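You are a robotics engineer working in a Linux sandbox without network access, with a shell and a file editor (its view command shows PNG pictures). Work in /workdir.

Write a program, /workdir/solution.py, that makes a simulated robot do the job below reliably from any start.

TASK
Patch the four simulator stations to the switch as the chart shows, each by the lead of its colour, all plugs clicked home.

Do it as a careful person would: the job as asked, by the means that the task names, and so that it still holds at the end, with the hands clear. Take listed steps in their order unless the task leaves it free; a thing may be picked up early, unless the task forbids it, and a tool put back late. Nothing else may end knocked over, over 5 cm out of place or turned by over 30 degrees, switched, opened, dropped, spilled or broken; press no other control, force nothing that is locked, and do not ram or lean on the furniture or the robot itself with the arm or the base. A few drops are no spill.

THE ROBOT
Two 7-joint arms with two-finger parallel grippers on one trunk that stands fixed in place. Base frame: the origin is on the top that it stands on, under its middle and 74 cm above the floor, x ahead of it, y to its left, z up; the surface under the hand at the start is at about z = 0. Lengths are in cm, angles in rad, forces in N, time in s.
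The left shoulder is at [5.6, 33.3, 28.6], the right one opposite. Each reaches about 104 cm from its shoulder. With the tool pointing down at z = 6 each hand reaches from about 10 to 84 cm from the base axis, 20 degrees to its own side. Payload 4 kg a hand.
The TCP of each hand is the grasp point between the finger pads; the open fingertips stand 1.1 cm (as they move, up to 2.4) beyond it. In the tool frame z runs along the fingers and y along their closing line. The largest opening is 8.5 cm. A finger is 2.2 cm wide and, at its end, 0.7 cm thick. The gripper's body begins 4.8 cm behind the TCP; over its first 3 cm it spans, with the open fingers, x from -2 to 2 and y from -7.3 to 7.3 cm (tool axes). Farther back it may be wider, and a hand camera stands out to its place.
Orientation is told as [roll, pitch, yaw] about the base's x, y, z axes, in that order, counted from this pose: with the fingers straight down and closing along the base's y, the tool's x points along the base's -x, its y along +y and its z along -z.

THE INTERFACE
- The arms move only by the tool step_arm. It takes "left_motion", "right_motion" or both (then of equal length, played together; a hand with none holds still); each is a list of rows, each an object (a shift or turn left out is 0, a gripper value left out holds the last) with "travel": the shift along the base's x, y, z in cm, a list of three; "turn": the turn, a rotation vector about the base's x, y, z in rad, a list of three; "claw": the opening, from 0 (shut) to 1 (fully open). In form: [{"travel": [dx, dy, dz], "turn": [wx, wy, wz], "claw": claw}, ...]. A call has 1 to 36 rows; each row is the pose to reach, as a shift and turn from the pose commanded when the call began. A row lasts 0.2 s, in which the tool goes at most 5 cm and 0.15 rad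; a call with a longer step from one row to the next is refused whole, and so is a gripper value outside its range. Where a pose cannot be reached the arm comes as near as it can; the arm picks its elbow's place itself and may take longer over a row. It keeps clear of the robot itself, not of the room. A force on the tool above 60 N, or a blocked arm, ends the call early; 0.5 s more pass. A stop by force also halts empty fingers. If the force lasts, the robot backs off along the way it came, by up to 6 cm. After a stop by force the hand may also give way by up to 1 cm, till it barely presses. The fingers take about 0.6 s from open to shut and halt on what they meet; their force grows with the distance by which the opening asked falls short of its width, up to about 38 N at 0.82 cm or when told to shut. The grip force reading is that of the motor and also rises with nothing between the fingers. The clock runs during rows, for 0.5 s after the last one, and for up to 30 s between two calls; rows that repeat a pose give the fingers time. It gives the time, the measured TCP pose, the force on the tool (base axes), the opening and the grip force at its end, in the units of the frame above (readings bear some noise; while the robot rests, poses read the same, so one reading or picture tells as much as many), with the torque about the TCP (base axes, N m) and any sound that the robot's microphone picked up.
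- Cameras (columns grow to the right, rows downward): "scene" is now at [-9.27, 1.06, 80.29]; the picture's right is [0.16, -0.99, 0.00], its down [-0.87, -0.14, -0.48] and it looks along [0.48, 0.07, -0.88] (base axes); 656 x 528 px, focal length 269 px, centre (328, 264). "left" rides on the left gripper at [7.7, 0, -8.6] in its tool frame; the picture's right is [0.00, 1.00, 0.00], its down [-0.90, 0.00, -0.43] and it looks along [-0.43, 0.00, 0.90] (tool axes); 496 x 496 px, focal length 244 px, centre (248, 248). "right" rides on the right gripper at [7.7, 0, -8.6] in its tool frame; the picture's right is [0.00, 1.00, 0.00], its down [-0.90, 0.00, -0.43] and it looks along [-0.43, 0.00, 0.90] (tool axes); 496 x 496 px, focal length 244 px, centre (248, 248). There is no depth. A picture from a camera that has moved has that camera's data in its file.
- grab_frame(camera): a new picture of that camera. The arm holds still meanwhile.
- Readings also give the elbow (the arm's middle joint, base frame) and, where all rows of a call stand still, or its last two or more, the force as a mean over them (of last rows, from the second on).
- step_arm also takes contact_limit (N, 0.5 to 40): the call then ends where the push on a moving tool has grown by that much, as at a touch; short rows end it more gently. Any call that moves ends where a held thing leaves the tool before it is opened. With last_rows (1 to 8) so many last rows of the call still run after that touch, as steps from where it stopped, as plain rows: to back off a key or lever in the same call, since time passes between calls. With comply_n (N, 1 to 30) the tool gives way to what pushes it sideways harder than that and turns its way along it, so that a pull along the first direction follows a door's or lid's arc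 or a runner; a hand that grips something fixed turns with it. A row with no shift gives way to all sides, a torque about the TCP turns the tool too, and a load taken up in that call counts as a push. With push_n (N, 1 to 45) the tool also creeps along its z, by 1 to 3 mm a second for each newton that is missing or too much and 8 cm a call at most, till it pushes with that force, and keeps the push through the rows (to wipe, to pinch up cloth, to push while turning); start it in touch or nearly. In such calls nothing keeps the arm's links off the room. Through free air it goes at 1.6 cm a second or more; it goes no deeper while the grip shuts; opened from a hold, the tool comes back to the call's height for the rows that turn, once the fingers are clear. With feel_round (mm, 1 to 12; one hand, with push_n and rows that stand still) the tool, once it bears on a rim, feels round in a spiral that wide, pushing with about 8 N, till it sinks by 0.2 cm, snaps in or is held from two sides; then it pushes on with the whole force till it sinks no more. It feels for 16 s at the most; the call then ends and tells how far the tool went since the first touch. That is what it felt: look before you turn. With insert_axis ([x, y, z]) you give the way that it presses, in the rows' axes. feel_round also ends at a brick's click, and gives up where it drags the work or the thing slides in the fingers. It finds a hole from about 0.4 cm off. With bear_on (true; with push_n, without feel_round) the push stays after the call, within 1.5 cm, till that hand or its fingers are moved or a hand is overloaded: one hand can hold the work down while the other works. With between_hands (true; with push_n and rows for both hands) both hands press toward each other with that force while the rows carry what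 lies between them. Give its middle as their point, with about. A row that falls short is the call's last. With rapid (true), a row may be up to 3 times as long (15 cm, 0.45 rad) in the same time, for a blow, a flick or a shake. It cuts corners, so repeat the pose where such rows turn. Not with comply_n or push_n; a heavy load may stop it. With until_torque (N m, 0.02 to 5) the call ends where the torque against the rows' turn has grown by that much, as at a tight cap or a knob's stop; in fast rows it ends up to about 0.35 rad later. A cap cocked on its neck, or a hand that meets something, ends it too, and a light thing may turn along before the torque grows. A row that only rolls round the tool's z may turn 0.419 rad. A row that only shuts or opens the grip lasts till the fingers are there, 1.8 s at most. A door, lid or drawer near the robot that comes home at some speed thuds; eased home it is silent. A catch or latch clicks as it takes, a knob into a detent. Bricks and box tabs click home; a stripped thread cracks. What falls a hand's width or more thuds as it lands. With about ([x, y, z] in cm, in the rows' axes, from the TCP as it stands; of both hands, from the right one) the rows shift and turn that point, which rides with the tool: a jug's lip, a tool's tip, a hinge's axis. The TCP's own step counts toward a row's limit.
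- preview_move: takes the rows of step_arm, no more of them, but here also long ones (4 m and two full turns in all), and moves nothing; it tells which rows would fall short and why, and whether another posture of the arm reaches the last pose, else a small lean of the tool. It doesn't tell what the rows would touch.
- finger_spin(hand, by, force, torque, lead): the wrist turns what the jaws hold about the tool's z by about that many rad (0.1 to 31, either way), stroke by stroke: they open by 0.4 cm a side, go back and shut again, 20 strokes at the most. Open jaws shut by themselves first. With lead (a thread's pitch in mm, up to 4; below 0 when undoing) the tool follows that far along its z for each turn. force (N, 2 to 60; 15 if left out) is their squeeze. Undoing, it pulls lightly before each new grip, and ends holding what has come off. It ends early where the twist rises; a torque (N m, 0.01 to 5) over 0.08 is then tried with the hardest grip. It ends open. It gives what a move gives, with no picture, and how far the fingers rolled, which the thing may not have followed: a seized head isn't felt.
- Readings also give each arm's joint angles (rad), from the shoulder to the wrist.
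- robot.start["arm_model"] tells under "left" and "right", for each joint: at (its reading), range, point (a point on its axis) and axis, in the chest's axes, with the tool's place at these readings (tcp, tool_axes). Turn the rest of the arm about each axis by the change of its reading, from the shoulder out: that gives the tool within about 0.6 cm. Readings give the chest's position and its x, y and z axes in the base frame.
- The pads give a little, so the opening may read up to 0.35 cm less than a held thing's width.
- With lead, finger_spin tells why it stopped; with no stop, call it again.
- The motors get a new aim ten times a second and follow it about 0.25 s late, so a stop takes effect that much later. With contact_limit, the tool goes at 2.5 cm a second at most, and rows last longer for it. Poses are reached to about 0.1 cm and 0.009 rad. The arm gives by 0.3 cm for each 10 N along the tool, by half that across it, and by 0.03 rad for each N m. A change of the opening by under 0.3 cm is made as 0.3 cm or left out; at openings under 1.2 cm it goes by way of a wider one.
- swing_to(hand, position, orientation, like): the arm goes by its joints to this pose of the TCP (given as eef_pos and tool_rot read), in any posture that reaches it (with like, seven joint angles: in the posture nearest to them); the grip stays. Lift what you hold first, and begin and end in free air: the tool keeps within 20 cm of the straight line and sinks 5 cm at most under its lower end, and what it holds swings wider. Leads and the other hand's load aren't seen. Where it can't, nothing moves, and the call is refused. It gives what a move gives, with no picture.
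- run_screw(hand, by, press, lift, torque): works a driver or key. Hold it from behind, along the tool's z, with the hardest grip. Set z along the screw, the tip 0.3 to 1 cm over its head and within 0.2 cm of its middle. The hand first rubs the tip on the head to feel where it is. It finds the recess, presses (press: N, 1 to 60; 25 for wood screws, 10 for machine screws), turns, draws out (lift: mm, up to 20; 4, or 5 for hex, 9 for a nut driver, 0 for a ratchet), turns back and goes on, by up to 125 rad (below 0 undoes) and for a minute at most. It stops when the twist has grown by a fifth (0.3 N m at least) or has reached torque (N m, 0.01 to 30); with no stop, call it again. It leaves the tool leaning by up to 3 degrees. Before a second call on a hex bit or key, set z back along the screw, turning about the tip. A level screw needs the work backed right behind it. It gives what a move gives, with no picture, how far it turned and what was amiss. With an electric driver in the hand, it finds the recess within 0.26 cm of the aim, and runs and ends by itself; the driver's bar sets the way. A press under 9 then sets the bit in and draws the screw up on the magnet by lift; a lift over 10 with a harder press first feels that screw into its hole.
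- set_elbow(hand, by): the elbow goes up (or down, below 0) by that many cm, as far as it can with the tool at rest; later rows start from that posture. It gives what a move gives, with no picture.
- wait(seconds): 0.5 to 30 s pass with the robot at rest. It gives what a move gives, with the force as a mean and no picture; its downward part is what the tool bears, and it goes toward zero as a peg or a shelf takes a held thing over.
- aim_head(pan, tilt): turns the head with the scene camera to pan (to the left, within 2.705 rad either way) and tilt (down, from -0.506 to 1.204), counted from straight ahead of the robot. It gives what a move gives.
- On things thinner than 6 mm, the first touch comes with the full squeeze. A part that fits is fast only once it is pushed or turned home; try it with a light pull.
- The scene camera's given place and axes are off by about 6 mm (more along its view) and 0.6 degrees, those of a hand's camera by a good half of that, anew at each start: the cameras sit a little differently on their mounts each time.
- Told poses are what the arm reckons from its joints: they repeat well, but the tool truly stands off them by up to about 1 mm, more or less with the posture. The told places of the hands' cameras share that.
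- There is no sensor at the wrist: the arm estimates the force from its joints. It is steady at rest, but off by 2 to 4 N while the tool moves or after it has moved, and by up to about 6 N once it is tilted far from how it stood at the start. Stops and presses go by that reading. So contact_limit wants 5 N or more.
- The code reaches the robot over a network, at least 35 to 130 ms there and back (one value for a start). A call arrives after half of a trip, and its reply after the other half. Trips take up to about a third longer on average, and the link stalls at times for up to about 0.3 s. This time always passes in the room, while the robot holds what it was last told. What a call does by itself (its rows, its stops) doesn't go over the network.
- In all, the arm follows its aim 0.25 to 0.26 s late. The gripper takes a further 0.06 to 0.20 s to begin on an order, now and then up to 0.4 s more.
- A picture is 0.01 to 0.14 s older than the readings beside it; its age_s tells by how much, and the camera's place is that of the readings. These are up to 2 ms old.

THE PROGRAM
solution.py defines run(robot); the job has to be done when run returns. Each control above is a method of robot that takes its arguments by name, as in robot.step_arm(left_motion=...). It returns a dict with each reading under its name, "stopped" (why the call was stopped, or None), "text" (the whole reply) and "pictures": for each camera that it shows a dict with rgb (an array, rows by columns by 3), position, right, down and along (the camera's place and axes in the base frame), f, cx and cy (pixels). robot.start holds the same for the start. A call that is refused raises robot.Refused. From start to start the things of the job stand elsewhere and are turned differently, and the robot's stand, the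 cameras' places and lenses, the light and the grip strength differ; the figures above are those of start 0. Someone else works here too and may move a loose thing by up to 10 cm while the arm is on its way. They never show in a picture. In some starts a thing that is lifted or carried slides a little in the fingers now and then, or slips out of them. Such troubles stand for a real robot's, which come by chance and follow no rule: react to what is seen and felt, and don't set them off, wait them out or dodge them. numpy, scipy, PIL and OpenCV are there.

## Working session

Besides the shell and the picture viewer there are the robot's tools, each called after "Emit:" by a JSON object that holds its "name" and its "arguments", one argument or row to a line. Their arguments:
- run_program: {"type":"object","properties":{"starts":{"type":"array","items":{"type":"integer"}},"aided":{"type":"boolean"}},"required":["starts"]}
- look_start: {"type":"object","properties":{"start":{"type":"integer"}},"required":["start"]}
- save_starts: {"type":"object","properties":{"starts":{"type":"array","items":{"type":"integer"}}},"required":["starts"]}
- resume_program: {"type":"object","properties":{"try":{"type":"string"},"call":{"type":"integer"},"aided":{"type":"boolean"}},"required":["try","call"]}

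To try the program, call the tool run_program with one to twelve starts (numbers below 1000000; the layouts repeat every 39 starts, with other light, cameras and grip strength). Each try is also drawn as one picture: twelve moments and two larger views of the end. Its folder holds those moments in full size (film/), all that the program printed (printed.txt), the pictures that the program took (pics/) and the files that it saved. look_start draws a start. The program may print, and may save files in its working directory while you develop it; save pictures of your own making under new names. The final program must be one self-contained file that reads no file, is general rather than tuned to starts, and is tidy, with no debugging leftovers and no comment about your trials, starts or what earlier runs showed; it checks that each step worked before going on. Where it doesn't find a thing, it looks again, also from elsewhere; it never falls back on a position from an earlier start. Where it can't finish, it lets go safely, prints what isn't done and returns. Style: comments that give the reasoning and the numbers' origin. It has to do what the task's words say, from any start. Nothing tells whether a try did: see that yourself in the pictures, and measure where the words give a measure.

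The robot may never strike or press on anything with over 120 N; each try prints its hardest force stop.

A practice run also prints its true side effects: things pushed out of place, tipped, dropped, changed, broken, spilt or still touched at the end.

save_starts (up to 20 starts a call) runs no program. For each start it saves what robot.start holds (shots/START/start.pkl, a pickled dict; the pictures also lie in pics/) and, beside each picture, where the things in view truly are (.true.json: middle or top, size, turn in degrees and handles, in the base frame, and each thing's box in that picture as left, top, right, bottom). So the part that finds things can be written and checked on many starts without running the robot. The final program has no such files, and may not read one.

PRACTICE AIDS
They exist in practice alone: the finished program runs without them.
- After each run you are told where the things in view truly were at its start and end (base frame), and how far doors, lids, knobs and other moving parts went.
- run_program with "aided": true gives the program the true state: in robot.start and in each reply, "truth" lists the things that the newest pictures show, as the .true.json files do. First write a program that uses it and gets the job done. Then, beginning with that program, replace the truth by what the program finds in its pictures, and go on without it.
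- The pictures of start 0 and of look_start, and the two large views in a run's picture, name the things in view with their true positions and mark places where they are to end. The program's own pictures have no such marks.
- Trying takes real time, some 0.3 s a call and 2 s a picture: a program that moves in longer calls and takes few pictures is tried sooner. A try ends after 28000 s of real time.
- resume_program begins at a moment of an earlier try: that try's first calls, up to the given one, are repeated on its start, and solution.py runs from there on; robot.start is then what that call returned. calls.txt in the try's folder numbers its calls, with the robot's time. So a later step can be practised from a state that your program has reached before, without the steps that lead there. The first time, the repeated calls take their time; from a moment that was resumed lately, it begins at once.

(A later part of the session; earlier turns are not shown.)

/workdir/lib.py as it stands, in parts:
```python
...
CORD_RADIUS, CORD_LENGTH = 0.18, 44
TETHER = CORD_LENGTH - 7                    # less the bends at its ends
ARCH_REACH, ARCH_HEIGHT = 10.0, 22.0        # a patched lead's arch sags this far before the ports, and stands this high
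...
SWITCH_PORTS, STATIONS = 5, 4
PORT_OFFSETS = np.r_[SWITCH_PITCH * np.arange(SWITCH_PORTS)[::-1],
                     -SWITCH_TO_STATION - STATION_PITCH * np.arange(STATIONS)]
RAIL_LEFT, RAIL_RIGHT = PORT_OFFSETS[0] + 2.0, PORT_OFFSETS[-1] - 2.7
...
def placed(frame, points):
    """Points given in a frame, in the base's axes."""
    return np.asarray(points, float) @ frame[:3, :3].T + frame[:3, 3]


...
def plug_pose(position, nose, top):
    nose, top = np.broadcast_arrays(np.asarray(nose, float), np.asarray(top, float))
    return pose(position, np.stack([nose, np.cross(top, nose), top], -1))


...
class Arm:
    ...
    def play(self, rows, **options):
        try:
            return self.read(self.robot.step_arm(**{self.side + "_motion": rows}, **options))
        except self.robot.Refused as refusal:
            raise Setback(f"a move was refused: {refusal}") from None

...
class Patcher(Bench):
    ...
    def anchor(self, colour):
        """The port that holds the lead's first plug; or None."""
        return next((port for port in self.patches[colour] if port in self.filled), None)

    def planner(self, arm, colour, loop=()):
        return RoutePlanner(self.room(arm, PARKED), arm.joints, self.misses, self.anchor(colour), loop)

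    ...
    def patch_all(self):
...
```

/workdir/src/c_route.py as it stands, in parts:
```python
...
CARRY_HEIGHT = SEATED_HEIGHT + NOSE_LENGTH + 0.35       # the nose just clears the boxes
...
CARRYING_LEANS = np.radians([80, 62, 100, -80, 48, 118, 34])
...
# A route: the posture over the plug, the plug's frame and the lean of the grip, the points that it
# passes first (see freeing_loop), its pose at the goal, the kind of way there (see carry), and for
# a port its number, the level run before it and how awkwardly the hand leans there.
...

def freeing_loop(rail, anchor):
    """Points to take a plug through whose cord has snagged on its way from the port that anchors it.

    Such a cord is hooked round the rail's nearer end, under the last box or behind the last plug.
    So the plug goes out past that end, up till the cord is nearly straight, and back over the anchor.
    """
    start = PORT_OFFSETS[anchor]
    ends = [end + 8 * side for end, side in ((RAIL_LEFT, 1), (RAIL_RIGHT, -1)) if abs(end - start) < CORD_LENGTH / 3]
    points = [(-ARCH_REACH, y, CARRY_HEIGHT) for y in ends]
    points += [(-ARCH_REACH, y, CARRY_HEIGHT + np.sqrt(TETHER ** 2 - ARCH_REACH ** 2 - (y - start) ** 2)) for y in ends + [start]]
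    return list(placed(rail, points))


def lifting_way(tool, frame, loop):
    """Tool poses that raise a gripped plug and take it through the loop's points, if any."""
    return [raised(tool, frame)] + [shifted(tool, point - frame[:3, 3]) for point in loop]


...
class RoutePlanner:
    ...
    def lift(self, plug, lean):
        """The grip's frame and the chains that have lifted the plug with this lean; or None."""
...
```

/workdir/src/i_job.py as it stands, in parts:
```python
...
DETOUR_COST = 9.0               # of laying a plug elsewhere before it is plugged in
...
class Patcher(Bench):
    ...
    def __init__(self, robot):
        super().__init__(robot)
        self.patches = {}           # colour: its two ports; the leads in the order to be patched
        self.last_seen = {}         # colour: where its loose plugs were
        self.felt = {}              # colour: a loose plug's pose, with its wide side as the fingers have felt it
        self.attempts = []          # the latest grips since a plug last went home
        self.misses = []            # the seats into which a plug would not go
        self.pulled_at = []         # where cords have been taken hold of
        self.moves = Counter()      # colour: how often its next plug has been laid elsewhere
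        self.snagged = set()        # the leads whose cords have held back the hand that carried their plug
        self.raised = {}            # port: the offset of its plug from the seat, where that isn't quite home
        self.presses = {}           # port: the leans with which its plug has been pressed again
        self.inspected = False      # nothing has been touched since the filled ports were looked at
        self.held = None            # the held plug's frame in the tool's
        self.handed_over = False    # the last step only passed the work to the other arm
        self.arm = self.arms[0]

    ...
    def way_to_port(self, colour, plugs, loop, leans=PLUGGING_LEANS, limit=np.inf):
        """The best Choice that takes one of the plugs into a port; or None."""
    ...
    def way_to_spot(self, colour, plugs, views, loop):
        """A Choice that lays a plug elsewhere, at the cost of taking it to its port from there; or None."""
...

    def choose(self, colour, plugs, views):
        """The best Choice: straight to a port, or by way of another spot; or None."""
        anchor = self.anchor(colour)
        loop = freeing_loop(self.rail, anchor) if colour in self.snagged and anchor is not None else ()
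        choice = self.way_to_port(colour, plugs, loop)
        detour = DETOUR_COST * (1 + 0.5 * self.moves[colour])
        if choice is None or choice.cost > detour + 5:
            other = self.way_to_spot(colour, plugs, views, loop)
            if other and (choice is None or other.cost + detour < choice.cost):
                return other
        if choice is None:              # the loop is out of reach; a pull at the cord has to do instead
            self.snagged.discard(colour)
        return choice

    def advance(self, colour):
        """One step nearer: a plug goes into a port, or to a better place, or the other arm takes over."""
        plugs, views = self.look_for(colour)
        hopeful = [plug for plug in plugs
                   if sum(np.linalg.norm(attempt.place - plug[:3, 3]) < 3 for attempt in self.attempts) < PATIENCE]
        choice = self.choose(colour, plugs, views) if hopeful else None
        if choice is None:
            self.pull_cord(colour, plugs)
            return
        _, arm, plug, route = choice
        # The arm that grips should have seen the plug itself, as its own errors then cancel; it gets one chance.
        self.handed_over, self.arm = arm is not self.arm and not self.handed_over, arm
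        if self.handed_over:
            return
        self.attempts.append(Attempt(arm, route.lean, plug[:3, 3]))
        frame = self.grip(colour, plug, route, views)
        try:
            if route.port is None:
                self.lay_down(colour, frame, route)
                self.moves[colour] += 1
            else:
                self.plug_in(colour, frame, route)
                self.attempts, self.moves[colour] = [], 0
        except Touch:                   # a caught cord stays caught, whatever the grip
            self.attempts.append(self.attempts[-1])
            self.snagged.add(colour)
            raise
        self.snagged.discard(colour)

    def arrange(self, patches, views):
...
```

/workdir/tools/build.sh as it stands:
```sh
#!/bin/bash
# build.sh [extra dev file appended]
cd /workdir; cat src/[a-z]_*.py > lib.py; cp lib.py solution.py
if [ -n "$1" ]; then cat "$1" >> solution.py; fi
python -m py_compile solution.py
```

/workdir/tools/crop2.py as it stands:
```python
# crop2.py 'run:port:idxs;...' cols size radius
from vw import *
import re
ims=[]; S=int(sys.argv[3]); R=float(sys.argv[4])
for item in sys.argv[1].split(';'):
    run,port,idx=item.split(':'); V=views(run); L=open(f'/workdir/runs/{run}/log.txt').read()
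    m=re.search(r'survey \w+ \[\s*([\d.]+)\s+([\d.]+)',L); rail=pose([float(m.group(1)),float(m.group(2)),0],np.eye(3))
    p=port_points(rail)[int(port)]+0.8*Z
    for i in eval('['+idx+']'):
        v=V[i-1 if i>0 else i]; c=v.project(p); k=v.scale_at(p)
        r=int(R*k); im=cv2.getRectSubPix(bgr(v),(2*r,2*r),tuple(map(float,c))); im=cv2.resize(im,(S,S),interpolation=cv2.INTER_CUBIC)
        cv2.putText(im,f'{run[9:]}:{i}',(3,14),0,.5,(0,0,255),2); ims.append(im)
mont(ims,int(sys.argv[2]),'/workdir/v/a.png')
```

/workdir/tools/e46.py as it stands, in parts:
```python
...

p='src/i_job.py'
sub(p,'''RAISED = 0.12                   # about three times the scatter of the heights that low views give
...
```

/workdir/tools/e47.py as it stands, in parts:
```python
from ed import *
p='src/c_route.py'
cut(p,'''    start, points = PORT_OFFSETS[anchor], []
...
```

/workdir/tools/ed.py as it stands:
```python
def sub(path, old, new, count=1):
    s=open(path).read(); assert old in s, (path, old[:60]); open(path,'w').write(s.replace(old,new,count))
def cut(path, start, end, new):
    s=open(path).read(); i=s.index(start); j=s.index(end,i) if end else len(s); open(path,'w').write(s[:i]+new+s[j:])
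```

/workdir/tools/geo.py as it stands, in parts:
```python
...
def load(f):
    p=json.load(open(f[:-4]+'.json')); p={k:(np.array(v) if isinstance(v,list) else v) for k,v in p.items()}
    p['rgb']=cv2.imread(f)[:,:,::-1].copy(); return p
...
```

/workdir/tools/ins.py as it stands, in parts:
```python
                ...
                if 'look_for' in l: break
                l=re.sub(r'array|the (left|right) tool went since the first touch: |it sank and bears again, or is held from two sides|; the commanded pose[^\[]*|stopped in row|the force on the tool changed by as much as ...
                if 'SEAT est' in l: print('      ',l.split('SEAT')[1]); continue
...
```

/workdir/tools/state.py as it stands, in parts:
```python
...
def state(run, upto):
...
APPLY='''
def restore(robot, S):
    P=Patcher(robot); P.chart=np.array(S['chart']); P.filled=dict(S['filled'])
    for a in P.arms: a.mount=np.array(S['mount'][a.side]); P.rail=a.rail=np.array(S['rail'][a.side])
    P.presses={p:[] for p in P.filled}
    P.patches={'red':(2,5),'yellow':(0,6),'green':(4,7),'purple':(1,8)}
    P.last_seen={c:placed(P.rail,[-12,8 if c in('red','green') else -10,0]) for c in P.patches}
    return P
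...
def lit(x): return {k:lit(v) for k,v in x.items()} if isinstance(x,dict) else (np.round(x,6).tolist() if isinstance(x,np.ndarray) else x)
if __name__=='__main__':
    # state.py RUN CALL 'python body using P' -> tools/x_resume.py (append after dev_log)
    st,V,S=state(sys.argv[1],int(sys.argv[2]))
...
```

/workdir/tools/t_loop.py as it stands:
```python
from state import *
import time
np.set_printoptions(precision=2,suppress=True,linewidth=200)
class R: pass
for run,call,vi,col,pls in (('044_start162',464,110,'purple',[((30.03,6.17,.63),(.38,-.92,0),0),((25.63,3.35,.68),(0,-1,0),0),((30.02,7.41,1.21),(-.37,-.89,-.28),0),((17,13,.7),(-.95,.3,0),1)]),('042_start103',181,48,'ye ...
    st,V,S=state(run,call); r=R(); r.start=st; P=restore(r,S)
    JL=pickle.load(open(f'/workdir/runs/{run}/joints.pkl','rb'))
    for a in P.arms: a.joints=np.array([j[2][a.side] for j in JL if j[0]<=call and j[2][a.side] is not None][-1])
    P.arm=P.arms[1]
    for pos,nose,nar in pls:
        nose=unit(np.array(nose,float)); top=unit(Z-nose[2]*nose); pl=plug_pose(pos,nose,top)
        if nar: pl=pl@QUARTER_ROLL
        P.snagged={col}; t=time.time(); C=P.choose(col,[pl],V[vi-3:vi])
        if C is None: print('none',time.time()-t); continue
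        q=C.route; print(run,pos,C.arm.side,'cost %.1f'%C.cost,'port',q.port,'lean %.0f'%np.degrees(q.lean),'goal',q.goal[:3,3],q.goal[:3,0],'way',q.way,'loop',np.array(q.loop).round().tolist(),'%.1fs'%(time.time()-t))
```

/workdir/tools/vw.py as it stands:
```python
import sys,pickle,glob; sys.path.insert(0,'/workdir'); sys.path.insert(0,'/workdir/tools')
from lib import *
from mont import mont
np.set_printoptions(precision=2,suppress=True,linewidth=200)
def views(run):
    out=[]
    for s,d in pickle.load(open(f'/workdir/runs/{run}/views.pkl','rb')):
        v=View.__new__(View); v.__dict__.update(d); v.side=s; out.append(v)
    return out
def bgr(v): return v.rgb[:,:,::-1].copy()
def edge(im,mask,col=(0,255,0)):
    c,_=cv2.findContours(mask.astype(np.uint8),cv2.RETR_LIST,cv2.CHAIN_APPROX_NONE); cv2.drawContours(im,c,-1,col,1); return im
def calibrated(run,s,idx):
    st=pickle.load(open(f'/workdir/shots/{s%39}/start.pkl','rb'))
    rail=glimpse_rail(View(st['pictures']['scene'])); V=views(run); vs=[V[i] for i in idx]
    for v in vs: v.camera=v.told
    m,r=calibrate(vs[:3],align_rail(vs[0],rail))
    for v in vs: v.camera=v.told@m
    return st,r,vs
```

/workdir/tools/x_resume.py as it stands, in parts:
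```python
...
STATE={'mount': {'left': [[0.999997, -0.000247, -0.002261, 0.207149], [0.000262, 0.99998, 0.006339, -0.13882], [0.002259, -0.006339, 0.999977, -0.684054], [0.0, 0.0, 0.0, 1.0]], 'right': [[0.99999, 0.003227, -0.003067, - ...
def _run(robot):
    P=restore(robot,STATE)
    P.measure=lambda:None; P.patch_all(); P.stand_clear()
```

```bash
cd /workdir/tools; cat > t_loop2.py <<'EOF'
from state import *
import time
np.set_printoptions(precision=2,suppress=True,linewidth=200)
class R: pass
from multiprocessing import Pool
def job(a):
    run,call,vi,col=a
    st,V,S=state(run,call); r=R(); r.start=st; P=restore(r,S)
    JL=pickle.load(open(f'/workdir/runs/{run}/joints.pkl','rb'))
    for a in P.arms: a.joints=np.array([j[2][a.side] for j in JL if j[0]<=call and j[2][a.side] is not None][-1])
    P.arm=P.arms[1]; out=[]
    loop=freeing_loop(P.rail,P.anchor(col))
    for pos in ((-8,-4),(-19,2)):
      for h in range(0,360,45):
        nose=np.array([np.cos(np.radians(h)),np.sin(np.radians(h)),0]); pl=plug_pose(placed(P.rail,[*pos,.65]),nose,Z)
        res=[]
        for lp in ((),loop[:1],loop[:2],loop):
            res.append(''.join(a.side[0]+str(sum(P.planner(a,col,lp).lift(pl,l) is not None for l in CARRYING_LEANS)) for a in P.arms))
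        out.append(f'{run} {pos} h{h} {res}')
    return out
for o in Pool(2).map(job,[('044_start162',464,110,'purple'),('042_start103',181,48,'yellow')]): print('\n'.join(o))
EOF
python t_loop2.py
```

```text
044_start162 (-8, -4) h0 ['r6l5', 'r2l1', 'r0l1', 'r0l1']
044_start162 (-8, -4) h45 ['r5l6', 'r4l1', 'r2l1', 'r2l1']
044_start162 (-8, -4) h90 ['r6l6', 'r4l3', 'r2l2', 'r2l0']
044_start162 (-8, -4) h135 ['r5l4', 'r4l3', 'r1l3', 'r1l0']
044_start162 (-8, -4) h180 ['r5l5', 'r3l3', 'r0l1', 'r0l0']
044_start162 (-8, -4) h225 ['r5l5', 'r2l3', 'r1l3', 'r1l3']
044_start162 (-8, -4) h270 ['r6l4', 'r2l1', 'r1l1', 'r1l0']
044_start162 (-8, -4) h315 ['r5l3', 'r1l1', 'r0l1', 'r0l0']
044_start162 (-19, 2) h0 ['r7l4', 'r2l2', 'r0l1', 'r0l0']
044_start162 (-19, 2) h45 ['r6l7', 'r4l2', 'r2l1', 'r2l0']
044_start162 (-19, 2) h90 ['r5l6', 'r3l4', 'r1l2', 'r1l0']
044_start162 (-19, 2) h135 ['r7l5', 'r5l5', 'r2l2', 'r2l0']
044_start162 (-19, 2) h180 ['r7l6', 'r3l5', 'r0l1', 'r0l0']
044_start162 (-19, 2) h225 ['r6l7', 'r2l5', 'r1l2', 'r1l0']
044_start162 (-19, 2) h270 ['r5l4', 'r2l4', 'r1l2', 'r1l0']
044_start162 (-19, 2) h315 ['r7l2', 'r2l2', 'r0l1', 'r0l0']
042_start103 (-8, -4) h0 ['r6l5', 'r3l4', 'r3l3', 'r2l3']
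042_start103 (-8, -4) h45 ['r5l6', 'r1l4', 'r1l1', 'r0l1']
042_start103 (-8, -4) h90 ['r7l7', 'r6l4', 'r6l2', 'r5l2']
042_start103 (-8, -4) h135 ['r5l4', 'r5l3', 'r5l1', 'r4l1']
042_start103 (-8, -4) h180 ['r5l5', 'r3l5', 'r2l1', 'r2l1']
042_start103 (-8, -4) h225 ['r5l5', 'r4l5', 'r4l1', 'r1l1']
042_start103 (-8, -4) h270 ['r6l6', 'r6l5', 'r6l4', 'r4l4']
042_start103 (-8, -4) h315 ['r6l3', 'r6l3', 'r6l2', 'r3l2']
042_start103 (-19, 2) h0 ['r7l5', 'r4l5', 'r3l0', 'r1l0']
042_start103 (-19, 2) h45 ['r6l7', 'r2l5', 'r2l1', 'r0l1']
042_start103 (-19, 2) h90 ['r6l7', 'r4l4', 'r4l1', 'r3l1']
042_start103 (-19, 2) h135 ['r7l5', 'r6l2', 'r6l0', 'r6l0']
042_start103 (-19, 2) h180 ['r7l7', 'r4l5', 'r3l0', 'r2l0']
042_start103 (-19, 2) h225 ['r6l7', 'r5l7', 'r3l3', 'r1l3']
042_start103 (-19, 2) h270 ['r5l6', 'r5l5', 'r5l2', 'r2l2']
042_start103 (-19, 2) h315 ['r6l2', 'r5l1', 'r5l0', 'r4l0']
```

```bash
cd /workdir/tools; nproc; cat > t_loop2.py <<'EOF'
from state import *
import time
np.set_printoptions(precision=2,suppress=True,linewidth=200)
class R: pass
from multiprocessing import Pool
def mk(rail,anchor,R,x0,x1,x2,past=8):
    start=PORT_OFFSETS[anchor]
    end=[end + past * side for end, side in ((RAIL_LEFT, 1), (RAIL_RIGHT, -1)) if abs(end - start) < CORD_LENGTH / 3][0]
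    h=lambda x,y:(x,y,CARRY_HEIGHT+np.sqrt(R*R-x*x-(y-start)**2))
    return list(placed(rail,[(x0,end,CARRY_HEIGHT),h(x1,end),h(x2,start)]))
def job(a):
    run,call,vi,col,var=a
    st,V,S=state(run,call); r=R(); r.start=st; P=restore(r,S)
    JL=pickle.load(open(f'/workdir/runs/{run}/joints.pkl','rb'))
    for a in P.arms: a.joints=np.array([j[2][a.side] for j in JL if j[0]<=call and j[2][a.side] is not None][-1])
    P.arm=P.arms[1]; res=[]
    lp=mk(P.rail,P.anchor(col),*var)
    if len(var)>4 and var[4]<0: lp=lp[2:]
    for pos in ((-10,-4),):
      for h in range(0,360,45):
        nose=np.array([np.cos(np.radians(h)),np.sin(np.radians(h)),0]); pl=plug_pose(placed(P.rail,[*pos,.65]),nose,Z)
        res.append(''.join(a.side[0]+str(sum(P.planner(a,col,lp).lift(pl,l) is not None for l in CARRYING_LEANS)) for a in P.arms))
    return f'{run} {var} {res}'
vs=[(37,-10,-10,-10),(33,-10,-10,-10),(29,-10,-10,-10),(37,-10,-3,-3),(37,-10,-16,-16),(37,-10,-10,-10,3),(37,-10,-10,-10,-1),(33,-10,-10,-10,-1)]
for o in Pool(4).map(job,[(*c,v) for c in [('044_start162',464,110,'purple'),('042_start103',181,48,'yellow')] for v in vs]): print(o)
EOF
time python t_loop2.py; sed -n 1,94p ../src/b_plan.py | grep -n "range\|def " 
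```

```text
2
044_start162 (37, -10, -10, -10) ['r0l1', 'r1l1', 'r2l0', 'r1l0', 'r0l0', 'r1l3', 'r1l2', 'r0l0']
044_start162 (33, -10, -10, -10) ['r0l1', 'r1l1', 'r2l1', 'r2l2', 'r0l2', 'r1l4', 'r1l4', 'r0l1']
044_start162 (29, -10, -10, -10) ['r0l1', 'r1l1', 'r2l3', 'r2l3', 'r0l3', 'r1l4', 'r1l4', 'r0l1']
044_start162 (37, -10, -3, -3) ['r0l1', 'r0l1', 'r2l0', 'r1l0', 'r0l0', 'r1l3', 'r0l2', 'r0l0']
044_start162 (37, -10, -16, -16) ['r0l1', 'r1l1', 'r2l0', 'r2l1', 'r0l1', 'r1l4', 'r1l3', 'r0l1']
044_start162 (37, -10, -10, -10, 3) ['r0l1', 'r1l1', 'r2l0', 'r2l1', 'r0l0', 'r1l3', 'r1l2', 'r0l0']
044_start162 (37, -10, -10, -10, -1) ['r3l4', 'r3l5', 'r4l3', 'r4l2', 'r2l2', 'r2l6', 'r2l4', 'r0l2']
044_start162 (33, -10, -10, -10, -1) ['r5l4', 'r3l6', 'r4l4', 'r4l3', 'r4l4', 'r2l6', 'r2l5', 'r1l3']
042_start103 (37, -10, -10, -10) ['r2l3', 'r0l1', 'r4l2', 'r5l1', 'r2l1', 'r1l2', 'r2l5', 'r3l2']
042_start103 (33, -10, -10, -10) ['r3l4', 'r1l3', 'r4l2', 'r5l1', 'r2l2', 'r2l4', 'r4l5', 'r5l2']
042_start103 (29, -10, -10, -10) ['r3l4', 'r1l4', 'r5l4', 'r6l1', 'r3l5', 'r3l5', 'r4l5', 'r5l3']
042_start103 (37, -10, -3, -3) ['r1l3', 'r0l0', 'r3l2', 'r5l0', 'r0l1', 'r1l1', 'r2l3', 'r1l2']
042_start103 (37, -10, -16, -16) ['r3l4', 'r1l3', 'r4l2', 'r5l1', 'r2l2', 'r2l4', 'r4l5', 'r3l2']
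042_start103 (37, -10, -10, -10, 3) ['r2l3', 'r2l3', 'r4l2', 'r6l1', 'r3l2', 'r1l4', 'r2l5', 'r5l2']
042_start103 (37, -10, -10, -10, -1) ['r5l5', 'r4l5', 'r6l2', 'r6l1', 'r4l2', 'r2l6', 'r2l5', 'r5l2']
042_start103 (33, -10, -10, -10, -1) ['r6l5', 'r5l6', 'r6l4', 'r6l1', 'r4l4', 'r4l6', 'r4l6', 'r5l3']
4:def _mirrored(balls):
29:    def __init__(self, model, chest):
31:        self.low, self.high = np.array(model["range"]).T
41:    def forward(self, q):
54:    def step(self, q, goal, damping=1e-5):
62:    def solve(self, goals, seeds):
65:        for _ in range(30):
72:    def joint_slack(self, q):
75:    def balls(self, q):
85:def gap_to_balls(points, balls):
91:def _gap_to_box(points, low, high):
real	1m13.528s
user	2m21.481s
sys	0m2.610s
```

```bash
cd /workdir; cat > tools/e48.py <<'EOF'
from ed import *
p='src/c_route.py'
cut(p,'''def freeing_loop(rail, anchor):''','''def lifting_way(''','''def freeing_loops(rail, anchor):
    """Lists of points to take a plug through whose cord has snagged on its way from its anchor; the likelier first.

    A cord that is hooked behind a plug comes off when it is drawn nearly straight over its anchor.
    One that is hooked under the last box, as happens at the stations' end, first has to go out past that end.
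    """
    start, front = PORT_OFFSETS[anchor], -ARCH_REACH - 2
    ends = [end + 6 * side for end, side in ((RAIL_LEFT, 1), (RAIL_RIGHT, -1)) if abs(end - start) < CORD_LENGTH / 3]

    def taut(y):
        return front, y, CARRY_HEIGHT + np.sqrt(TETHER ** 2 - front ** 2 - (y - start) ** 2)

    loops = [[taut(start)]] + [[(front, y, CARRY_HEIGHT), taut(y), taut(start)] for y in ends]
    return [list(placed(rail, loop)) for loop in (loops if anchor < SWITCH_PORTS else loops[::-1])]


''')
sub(p,'(see freeing_loop)','(see freeing_loops)')
p='src/i_job.py'
sub(p,'''        self.snagged = set()        # the leads whose cords have held back the hand that carried their plug
''','''        self.snags = Counter()      # colour: how often in a row its cord has held back the hand that carried its plug
''')
cut(p,'''    def choose(self, colour, plugs, views):''','''    def advance(self, colour):''','''    def choose(self, colour, plugs, views):
        """The best Choice: straight to a port, or by way of another spot; or None."""
        anchor, snags = self.anchor(colour), self.snags[colour]
        loops = freeing_loops(self.rail, anchor) if snags and anchor is not None else []
        detour = DETOUR_COST * (1 + 0.5 * self.moves[colour])
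        for loop in (loops if snags % 2 else loops[::-1]) + [()]:
            choice = self.way_to_port(colour, plugs, loop)
            if choice is None or choice.cost > detour + 5:
                other = self.way_to_spot(colour, plugs, views, loop)
                if other and (choice is None or other.cost + detour < choice.cost):
                    return other
            if choice:
                return choice
        return None

''')
sub(p,'''            self.snagged.add(colour)
            raise
        self.snagged.discard(colour)
''','''            self.snags[colour] += 1
            raise
        self.snags[colour] = 0
''')
EOF
PYTHONPATH=tools python tools/e48.py; tools/build.sh tools/dev_log.py; cd tools; sed -i 's/P.snagged={col}/P.snags[col]=1/' t_loop.py; python t_loop.py; sed -n '/^ 9[0-9][0-9]\./p' ../runs/044_start162/log.txt | cut -c1-60 | head -3
```

```text
044_start162 (30.03, 6.17, 0.63) left cost 4.1 port None lean 80 goal [25.28 10.11  0.65] [-0.71 -0.71  0.  ] way [-1.18  0.    0.  ] loop [[25.0, 21.0, 44.0]] 1.7s
044_start162 (25.63, 3.35, 0.68) left cost 11.0 port 8 lean 54 goal [ 36.83 -13.17   7.44] [ 0.  0. -1.] way [-1.65  0.    0.  ] loop [[25.0, 21.0, 44.0]] 2.4s
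044_start162 (30.02, 7.41, 1.21) left cost 6.0 port 8 lean 70 goal [ 36.83 -13.17   7.44] [ 0.  0. -1.] way [-1.17  0.    0.  ] loop [[25.0, 21.0, 44.0]] 1.6s
044_start162 (17, 13, 0.7) left cost 7.7 port None lean 80 goal [21.78 13.6   0.65] [-0.92 -0.38  0.  ] way [0.7 0.  0. ] loop [[25.0, 21.0, 44.0]] 3.2s
042_start103 (29.8, 2.1, 0.75) right cost 15.3 port 0 lean 38 goal [41.83 24.45  7.44] [ 0.  0. -1.] way [1.03 0.   0.  ] loop [[30.0, -22.0, 9.0], [30.0, -22.0, 38.0], [30.0, -2.0, 44.0]] 4.9s
042_start103 (31, 9, 0.65) left cost 17.1 port None lean 100 goal [30.25  3.28  0.65] [-0.92  0.38  0.  ] way [1.18 0.   0.  ] loop [[30.0, -22.0, 9.0], [30.0, -22.0, 38.0], [30.0, -2.0, 44.0]] 2.6s
 905.0 #416 v98 look_for purple left ['[26.37 11.68  0.62] n
 905.0 #416 v98 way_to_port left plug[26. 12.] port 8 lean 4
 916.0 #421 v99 look_again [26.36 11.66  0.62] nose[-0.52 -0
```

```bash
cd /workdir/tools; cat > mk2.py <<'EOF'
from state import *
A=state('044_start162',464)[2]; B=state('042_start103',173)[2]
open('x_resume.py','w').write(APPLY+'SA=%r\nSB=%r\n'%(lit(A),lit(B))+'''
def _run(robot):
    global CAP
    a=robot.start['clock']>700; CAP=robot.start['clock']+520
    P=restore(robot,SA if a else SB); col='purple' if a else 'yellow'
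    P.patches={c:p for c,p in P.patches.items() if c==col or all(k in P.filled for k in p)}
    P.arm=P.arms[1]; P.snags[col]=1; P.last_seen[col]=np.array([30,5,0.])
    P.measure=lambda:None; P.patch_all()
''')
EOF
python mk2.py; cat dev_log.py x_resume.py > x_both.py; cd ..; tools/build.sh tools/x_both.py; grep -o "'filled': {[^}]*}" tools/x_resume.py
```

```text
'filled': {2: 'red', 5: 'red', 6: 'yellow', 0: 'yellow', 4: 'green', 7: 'green', 1: 'purple'}
'filled': {2: 'red', 5: 'red', 6: 'yellow'}
```

Emit:
{"name": "resume_program", "arguments": {
  "try": "042_start103",
  "call": 173
}}

```text
start 103: the program ran to its end; ended at 896 s after 192 calls; force stops 0; side effects: none; picture: runs/045_start103/film.png
truly, at the start (base frame, cm): red patch lead middle [33.7, 22.9, 0.3]; red network plug middle [29.3, 10.0, 0.7], turned 170.0 degrees; red network plug middle [33.4, 9.2, 0.7], turned 170.0 degrees; yellow patch lead middle [32.3, -10.6, 0.3]; yellow network plug middle [30.3, 2.9, 0.7], turned 0.0 degrees; yellow network plug middle [34.5, 2.8, 0.7], turned -1.0 degrees; green patch lead middle [22.8, 29.8, 0.3]; green network plug middle [24.6, 16.3, 0.7], turned -164.0 degrees; green network plug middle [28.6, 17.5, 0.7], turned -164.0 degrees; purple patch lead middle [24.3, -4.3, 0.3]; purple network plug middle [17.0, 7.3, 0.7], turned 24.0 degrees; purple network plug middle [20.9, 9.0, 0.7], turned 24.0 degrees; patch chart middle [59.8, 8.9, 13.3], turned -90.0 degrees; orange cloth middle [34.7, -40.3, 1.9], its own corners [[27.6, -34.1, 2.8], [32.4, -40.0, 0.1], [30.6, -46.3, 0.1], [41.6, -33.2, 0.1]], 27% lying open
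truly, at the end (base frame, cm): red patch lead middle [40.8, 18.5, 6.5]; red network plug middle [41.7, 3.8, 6.8], turned 91.0 degrees; red network plug middle [41.7, 17.9, 6.8], turned 91.0 degrees; yellow patch lead middle [39.8, 8.7, 6.9]; yellow network plug middle [41.7, 24.6, 6.8], turned 90.0 degrees; yellow network plug middle [41.7, -1.8, 6.8], turned 90.0 degrees; green patch lead middle [22.8, 29.8, 0.3]; green network plug middle [24.6, 16.3, 0.7], turned -164.0 degrees; green network plug middle [28.6, 17.5, 0.7], turned -164.0 degrees; purple patch lead middle [24.3, -4.3, 0.3]; purple network plug middle [17.0, 7.3, 0.7], turned 24.0 degrees; purple network plug middle [20.9, 9.0, 0.7], turned 24.0 degrees; patch chart middle [59.8, 8.9, 13.3], turned -90.0 degrees
 896.1 #193 v41 END filled [0, 2, 5, 6] setbacks 3
```

```bash
cd /workdir; grep -v "look_again\|look_across\|SEAT\|off_seat" runs/045_start103/log.txt | sed 's/stopped in row/row/; s/the force on the tool changed.*got//; s/step_arm //' | cut -c1-170 | head -70
```

```text
 390.2 #9 v3 look_for yellow left ['[29.83  2.09  0.88] nose[-0.51  0.85 -0.1 ] roll-0'] T[] (1.6s)
 390.2 #9 v3 LOOP [[30.0, -22.0, 9.0], [30.0, -22.0, 38.0], [30.0, -2.0, 44.0]]
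 390.2 #9 v3 way_to_port right plug[30.  2.] port 0 lean 30 roll -0.00 cost 9.7 [-1. -0.] way[1.03 0.   0.  ] (2.4s)
 422.1 #20 v6 look_for yellow right ['[29.85  1.99  1.02] nose[-0.51  0.85 -0.12] roll-0'] T[] (2.5s)
 422.1 #20 v6 LOOP [[30.0, -22.0, 9.0], [30.0, -22.0, 38.0], [30.0, -2.0, 44.0]]
 422.1 #20 v6 way_to_port right plug[30.  2.] port 0 lean 30 roll -0.00 cost 5.5 [-1. -0.] way[1.03 0.   0.  ] (1.7s)
 444.6 #29 v8 grip w 1.28 tip[ 0.26 -0.    0.65] lean29.8 (1.8s)
 444.6 #29 v8 SETBACK in onward_route : as it is held, the yellow plug can't reach a port  mis 0.20/0.10
 459.4 #33 v8 withdraw to [15.73  6.56 16.59] (0.0s)
 472.2 #40 v11 look_for yellow right ['[29.87  1.99  1.03] nose[-0.52  0.85 -0.12] roll90'] T[] (1.3s)
 472.2 #40 v11 LOOP [[30.0, -22.0, 9.0], [30.0, -22.0, 38.0], [30.0, -2.0, 44.0]]
 472.2 #40 v11 way_to_port right plug[30.  2.] port 0 lean 46 roll -0.00 cost 21.6 [ 0. -1.] way[2.59 0.7  0.  ] (2.1s)
 472.2 #40 v11 LOOP [[30.0, -22.0, 9.0], [30.0, -22.0, 38.0], [30.0, -2.0, 44.0]]
 472.2 #40 v11 way_to_spot right plug[30.  2.] port None lean 80 roll -0.00 cost 11.0 [30.22 10.28  0.65] nose[-0.71  0.71  0.  ] roll0 way[0.24 0.   0.  ] (2.9s)
 493.2 #48 v13 grip w 1.28 tip[ 0.03 -0.   -0.08] lean79.9 (1.3s)
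 511.6 #49 v13     {'contact_limit': 15} row 16 (right hand):  [] ['F[ 4.1  2.3 -7.3] at[ 30.17 -21.6   23.81] w1.31']
 511.6 #49 v13 SETBACK in lay_down : the right arm was row 16 (right hand):   mis 0.12/0.07
 540.9 #55 v13 withdraw to [26.04  2.05 16.75] (0.0s)
 551.6 #62 v16 look_for yellow right ['[30.91  0.87  0.72] nose[-0.74  0.68 -0.  ] roll90'] T[] (1.2s)
 551.6 #62 v16 LOOP [[30.0, -2.0, 44.0]]
 551.6 #62 v16 way_to_port right plug[31.  1.] port 0 lean 46 roll -0.41 cost 34.5 [ 0. -1.] way[2.14 0.7  0.  ] (0.6s)
 551.6 #62 v16 LOOP [[30.0, -2.0, 44.0]]
 551.6 #62 v16 way_to_spot right plug[31.  1.] port None lean 62 roll 0.00 cost 11.0 [30.22 10.28  0.65] nose[-0.71  0.71  0.  ] roll0 way[-0.04  0.    0.  ] (2.8s)
 575.4 #70 v18 grip w 1.44 tip[ 0.03 -0.    0.2 ] lean62.1 (1.6s)
 582.2 #71 v18     {'contact_limit': 15} row 6 (right hand):  [] ['F[ 2.8 -5.  -3.9] at[31.86 -1.16 16.87] w1.41']
 582.2 #71 v18 SETBACK in lay_down : the right arm was row 6 (right hand):   mis 0.22/0.07
 603.0 #77 v18 withdraw to [18.1   0.09 16.64] (0.0s)
 611.4 #83 v21 look_for yellow right ['[31.03  0.95  1.  ] nose[-0.7   0.71 -0.02] roll99'] T[] (1.3s)
 632.1 #96 v26 cord_line yellow n 41 [[32.7, -0.7, 1.0], [33.9, -4.3, 0.2], [35.1, -8.1, 0.2], [36.6, -11.7, 0.5], [38.0, -15.2, 1.9], [39.9, -16.8, 0.2], [37.8, -14.3, 0
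 632.1 #96 v26 cord_line red n 13 [[41.8, 17.7, 9.7], [42.3, 20.8, 10.8], [42.1, 24.2, 8.7], [41.9, 26.9, 5.9]] (1.3s)
 632.1 #96 v26 cord_holds 70 (1.3s)
 632.1 #96 v26 pull [33.21 -2.14 -1.05] nose[ 0.31 -0.93 -0.22] roll-0 lean 80 to [26.79 -0.31  2.57] (0.0s)
 662.0 #104 v26     {'contact_limit': 11} row 5 (right hand):  [] ['F[ 4.1 -3.   0.6] at[27.89 -0.92  2.56] w0.99']
 667.5 #107 v26     {'contact_limit': 11} row 3 (right hand):  [] ['F[ 6.5 -6.5 -1.7] at[26.45 -1.65  5.82] w2.43']
 670.7 #109 v26     {'contact_limit': 11} row 3 (right hand):  [] ['F[ 4.9 -5.  -2.7] at[26.68 -1.59  6.46] w2.40']
 673.7 #111 v26     {'contact_limit': 11} row 3 (right hand):  [] ['F[ 2.  -4.2 -2. ] at[27.   -1.11  5.79] w2.43']
 679.5 #114 v26     {'contact_limit': 11} row 3 (right hand):  [] ['F[ 6.  -6.3 -3.3] at[25.92 -3.1   9.72] w2.37']
 686.8 #116 v26 withdraw to [19.4  -2.33 15.9 ] (0.1s)
 686.8 #116 v26 pull_cord pulled T[] (5.0s)
 720.7 #127 v29 look_for yellow right ['[24.62 -2.19  1.14] nose[-0.71  0.71 -0.  ] roll1'] T[] (2.5s)
 720.7 #127 v29 LOOP [[30.0, -22.0, 9.0], [30.0, -22.0, 38.0], [30.0, -2.0, 44.0]]
 720.7 #127 v29 way_to_port right plug[25. -2.] port 0 lean 30 roll 0.02 cost 7.4 [-1. -0.] way[0.8 0.  0. ] (1.9s)
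 753.8 #138 v31 grip w 1.44 tip[ 0.25 -0.    0.65] lean29.9 (2.0s)
 753.8 #139 v31 onward_route port 0 seat[-1. -0.] run 4.0 way[0.81 0.   0.  ] (0.1s)
 785.7 #142 v32 check_hold tip[ 0.21 -0.    0.65] lean29.8 mis 0.10/0.05 at [29.31 -1.28 44.08] T[] (0.1s)
 804.4 #144 v33 check_hold tip[ 0.23 -0.06  0.65] lean29.8 mis 0.11/0.03 at [37.84 24.42  8.49] T[] (0.1s)
 809.6 #146 v33     {'push_n': 10, 'feel_round': 4, 'insert_axis': [0, 0, -1]} row 5 (right hand): it sank and bears again, or is held from two sides; the commanded pose 
 809.6 #147 v34 check_hold tip[ 0.29 -0.03  0.65] lean29.7 mis 0.12/0.03 at [41.66 24.55  7.57] T[] (0.1s)
 809.6 #147 v34 finds_port True (0.1s)
 817.1 #154 v34     {} None ['heard: snap'] ['F[-5.9 -5.8 19.6] at[39.71 24.67  9.35] w1.41']
 818.1 #155 v34 press_down snap sank 0.61 (0.0s)
 818.1 #155 v34 push_home DONE yellow 0 (0.2s)
 827.8 #159 v34 withdraw to [29.71 24.65 18.08] (0.0s)
 827.8 #159 v34 release seat[-1. -0.] z[ 0.51 -0.01 -0.86] (0.0s)
 831.7 #162 v35 offsets_in right el20 {0: [0.08, 0.03], 2: [0.2, 0.0]} (0.2s)
 838.6 #164 v36 offsets_in right el35 {0: [0.03, 0.1], 2: [0.11, 0.0]} (0.2s)
 842.1 #167 v37 offsets_in right el24 {5: [0.04, 0.0], 6: [-0.04, 0.19]} (0.2s)
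 847.2 #169 v38 offsets_in right el34 {5: [0.1, 0.0], 6: [-0.03, 0.13]} (0.1s)
 847.2 #169 v38 inspect filled [0, 2, 5, 6] raised {6: array([ 0.  , -0.04,  0.19])} (1.2s)
 868.3 #180 v38 press_down NOSNAP F[-0.1  0.4  2.1] sank 0.20 (0.0s)
 878.1 #184 v38 withdraw to [29.38 -1.94 17.98] (0.0s)
 878.1 #184 v38 release seat[-1. -0.] z[ 0.72  0.   -0.69] (0.0s)
 878.1 #184 v38 press_again PRESSED 6 [ 0.   -0.04  0.19] (1.5s)
 880.2 #186 v39 offsets_in right el24 {5: [0.04, 0.0], 6: [0.03, 0.01]} (0.2s)
 885.3 #188 v40 offsets_in right el34 {5: [0.09, 0.07], 6: [0.05, 0.0]} (0.2s)
 889.2 #191 v41 offsets_in right el20 {0: [0.07, 0.01], 2: [0.19, 0.0]} (0.1s)
 896.1 #193 v41 CAP
 896.1 #193 v41 END filled [0, 2, 5, 6] setbacks 3
```

```bash
cd /workdir/tools; python crop2.py '045_start103:8:1,2,3,9,10,11,14,15,16,22,23,24,25,26,27,28' 4 380 10
```

```text
Traceback (most recent call last):
  File "/workdir/tools/crop2.py", line 7, in <module>
    m=re.search(r'survey \w+ \[\s*([\d.]+)\s+([\d.]+)',L); rail=pose([float(m.group(1)),float(m.group(2)),0],np.eye(3))
                                                                            ^^^^^^^
AttributeError: 'NoneType' object has no attribute 'group'
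```

View /workdir/v/a.png

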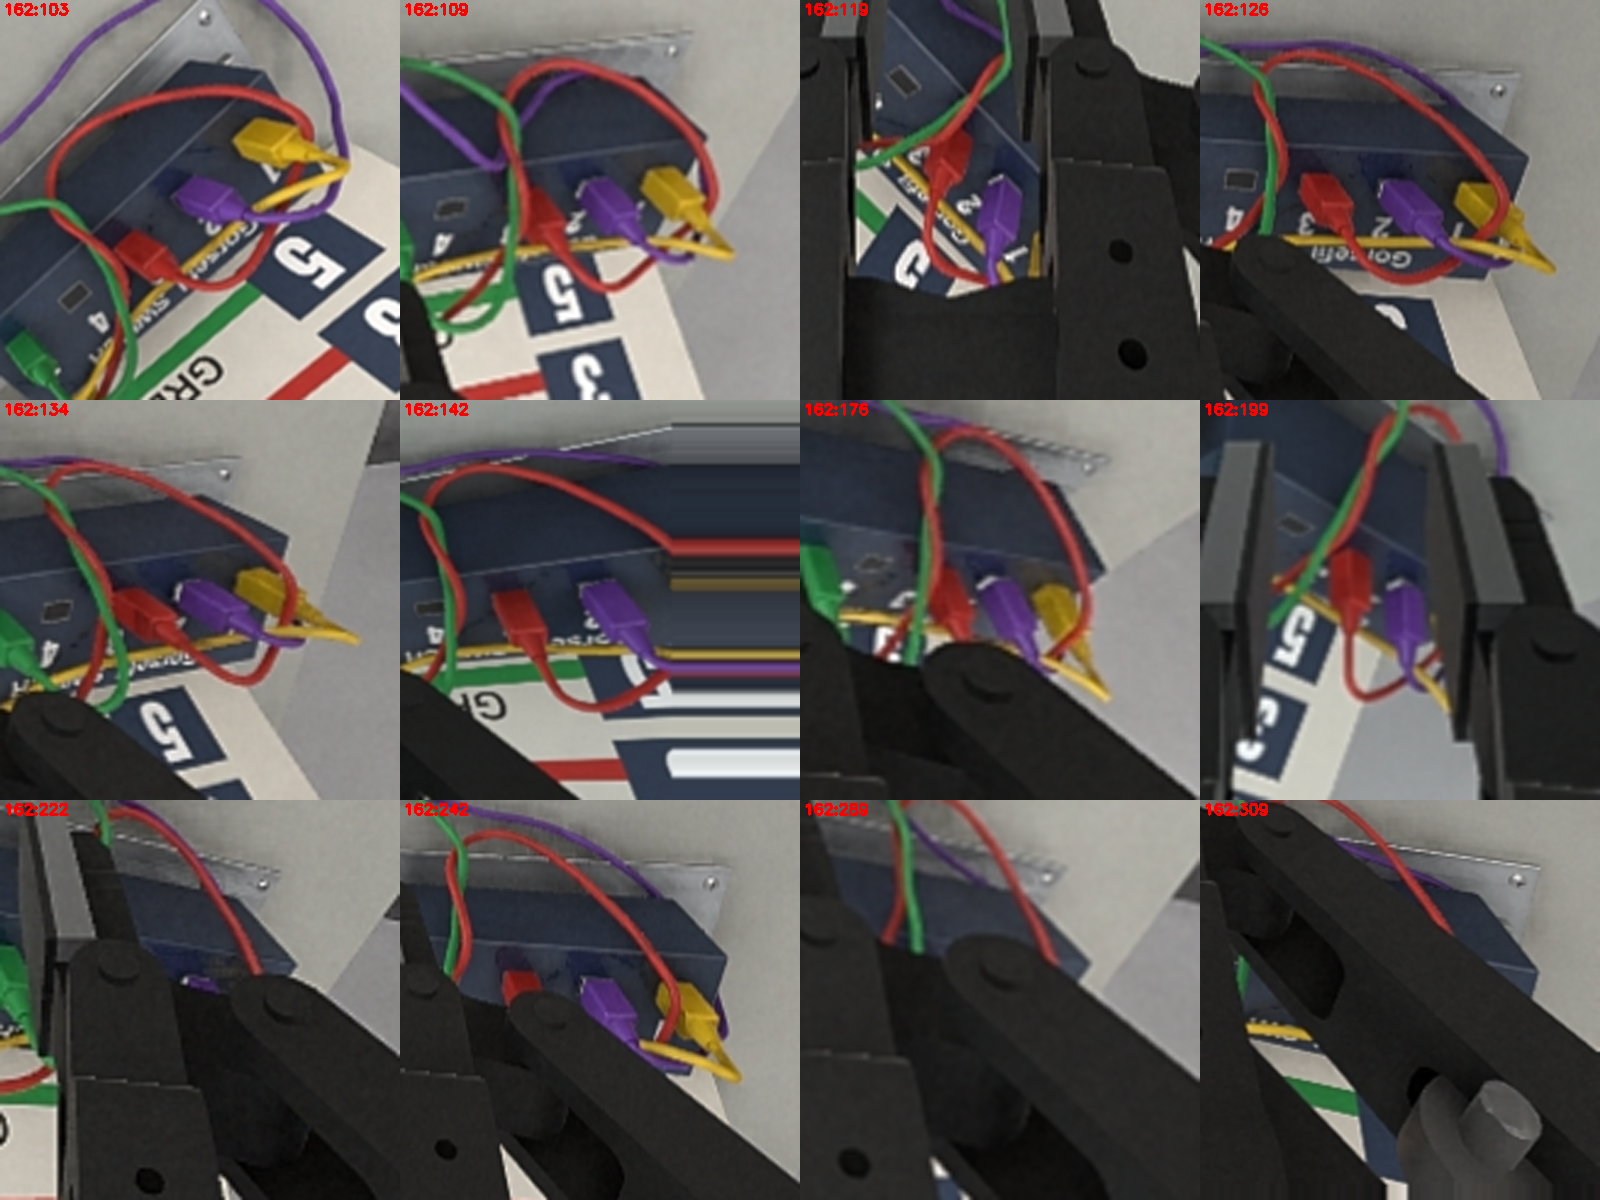

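```bash
cd /workdir/tools; echo "survey left [41.8 10.9" >> ../runs/045_start103/log.txt; python crop2.py '045_start103:8:1,2,3,9,10,11,14,15,16,22,23,24,25,26,27,28' 4 380 9
```

```text
(no output)
```

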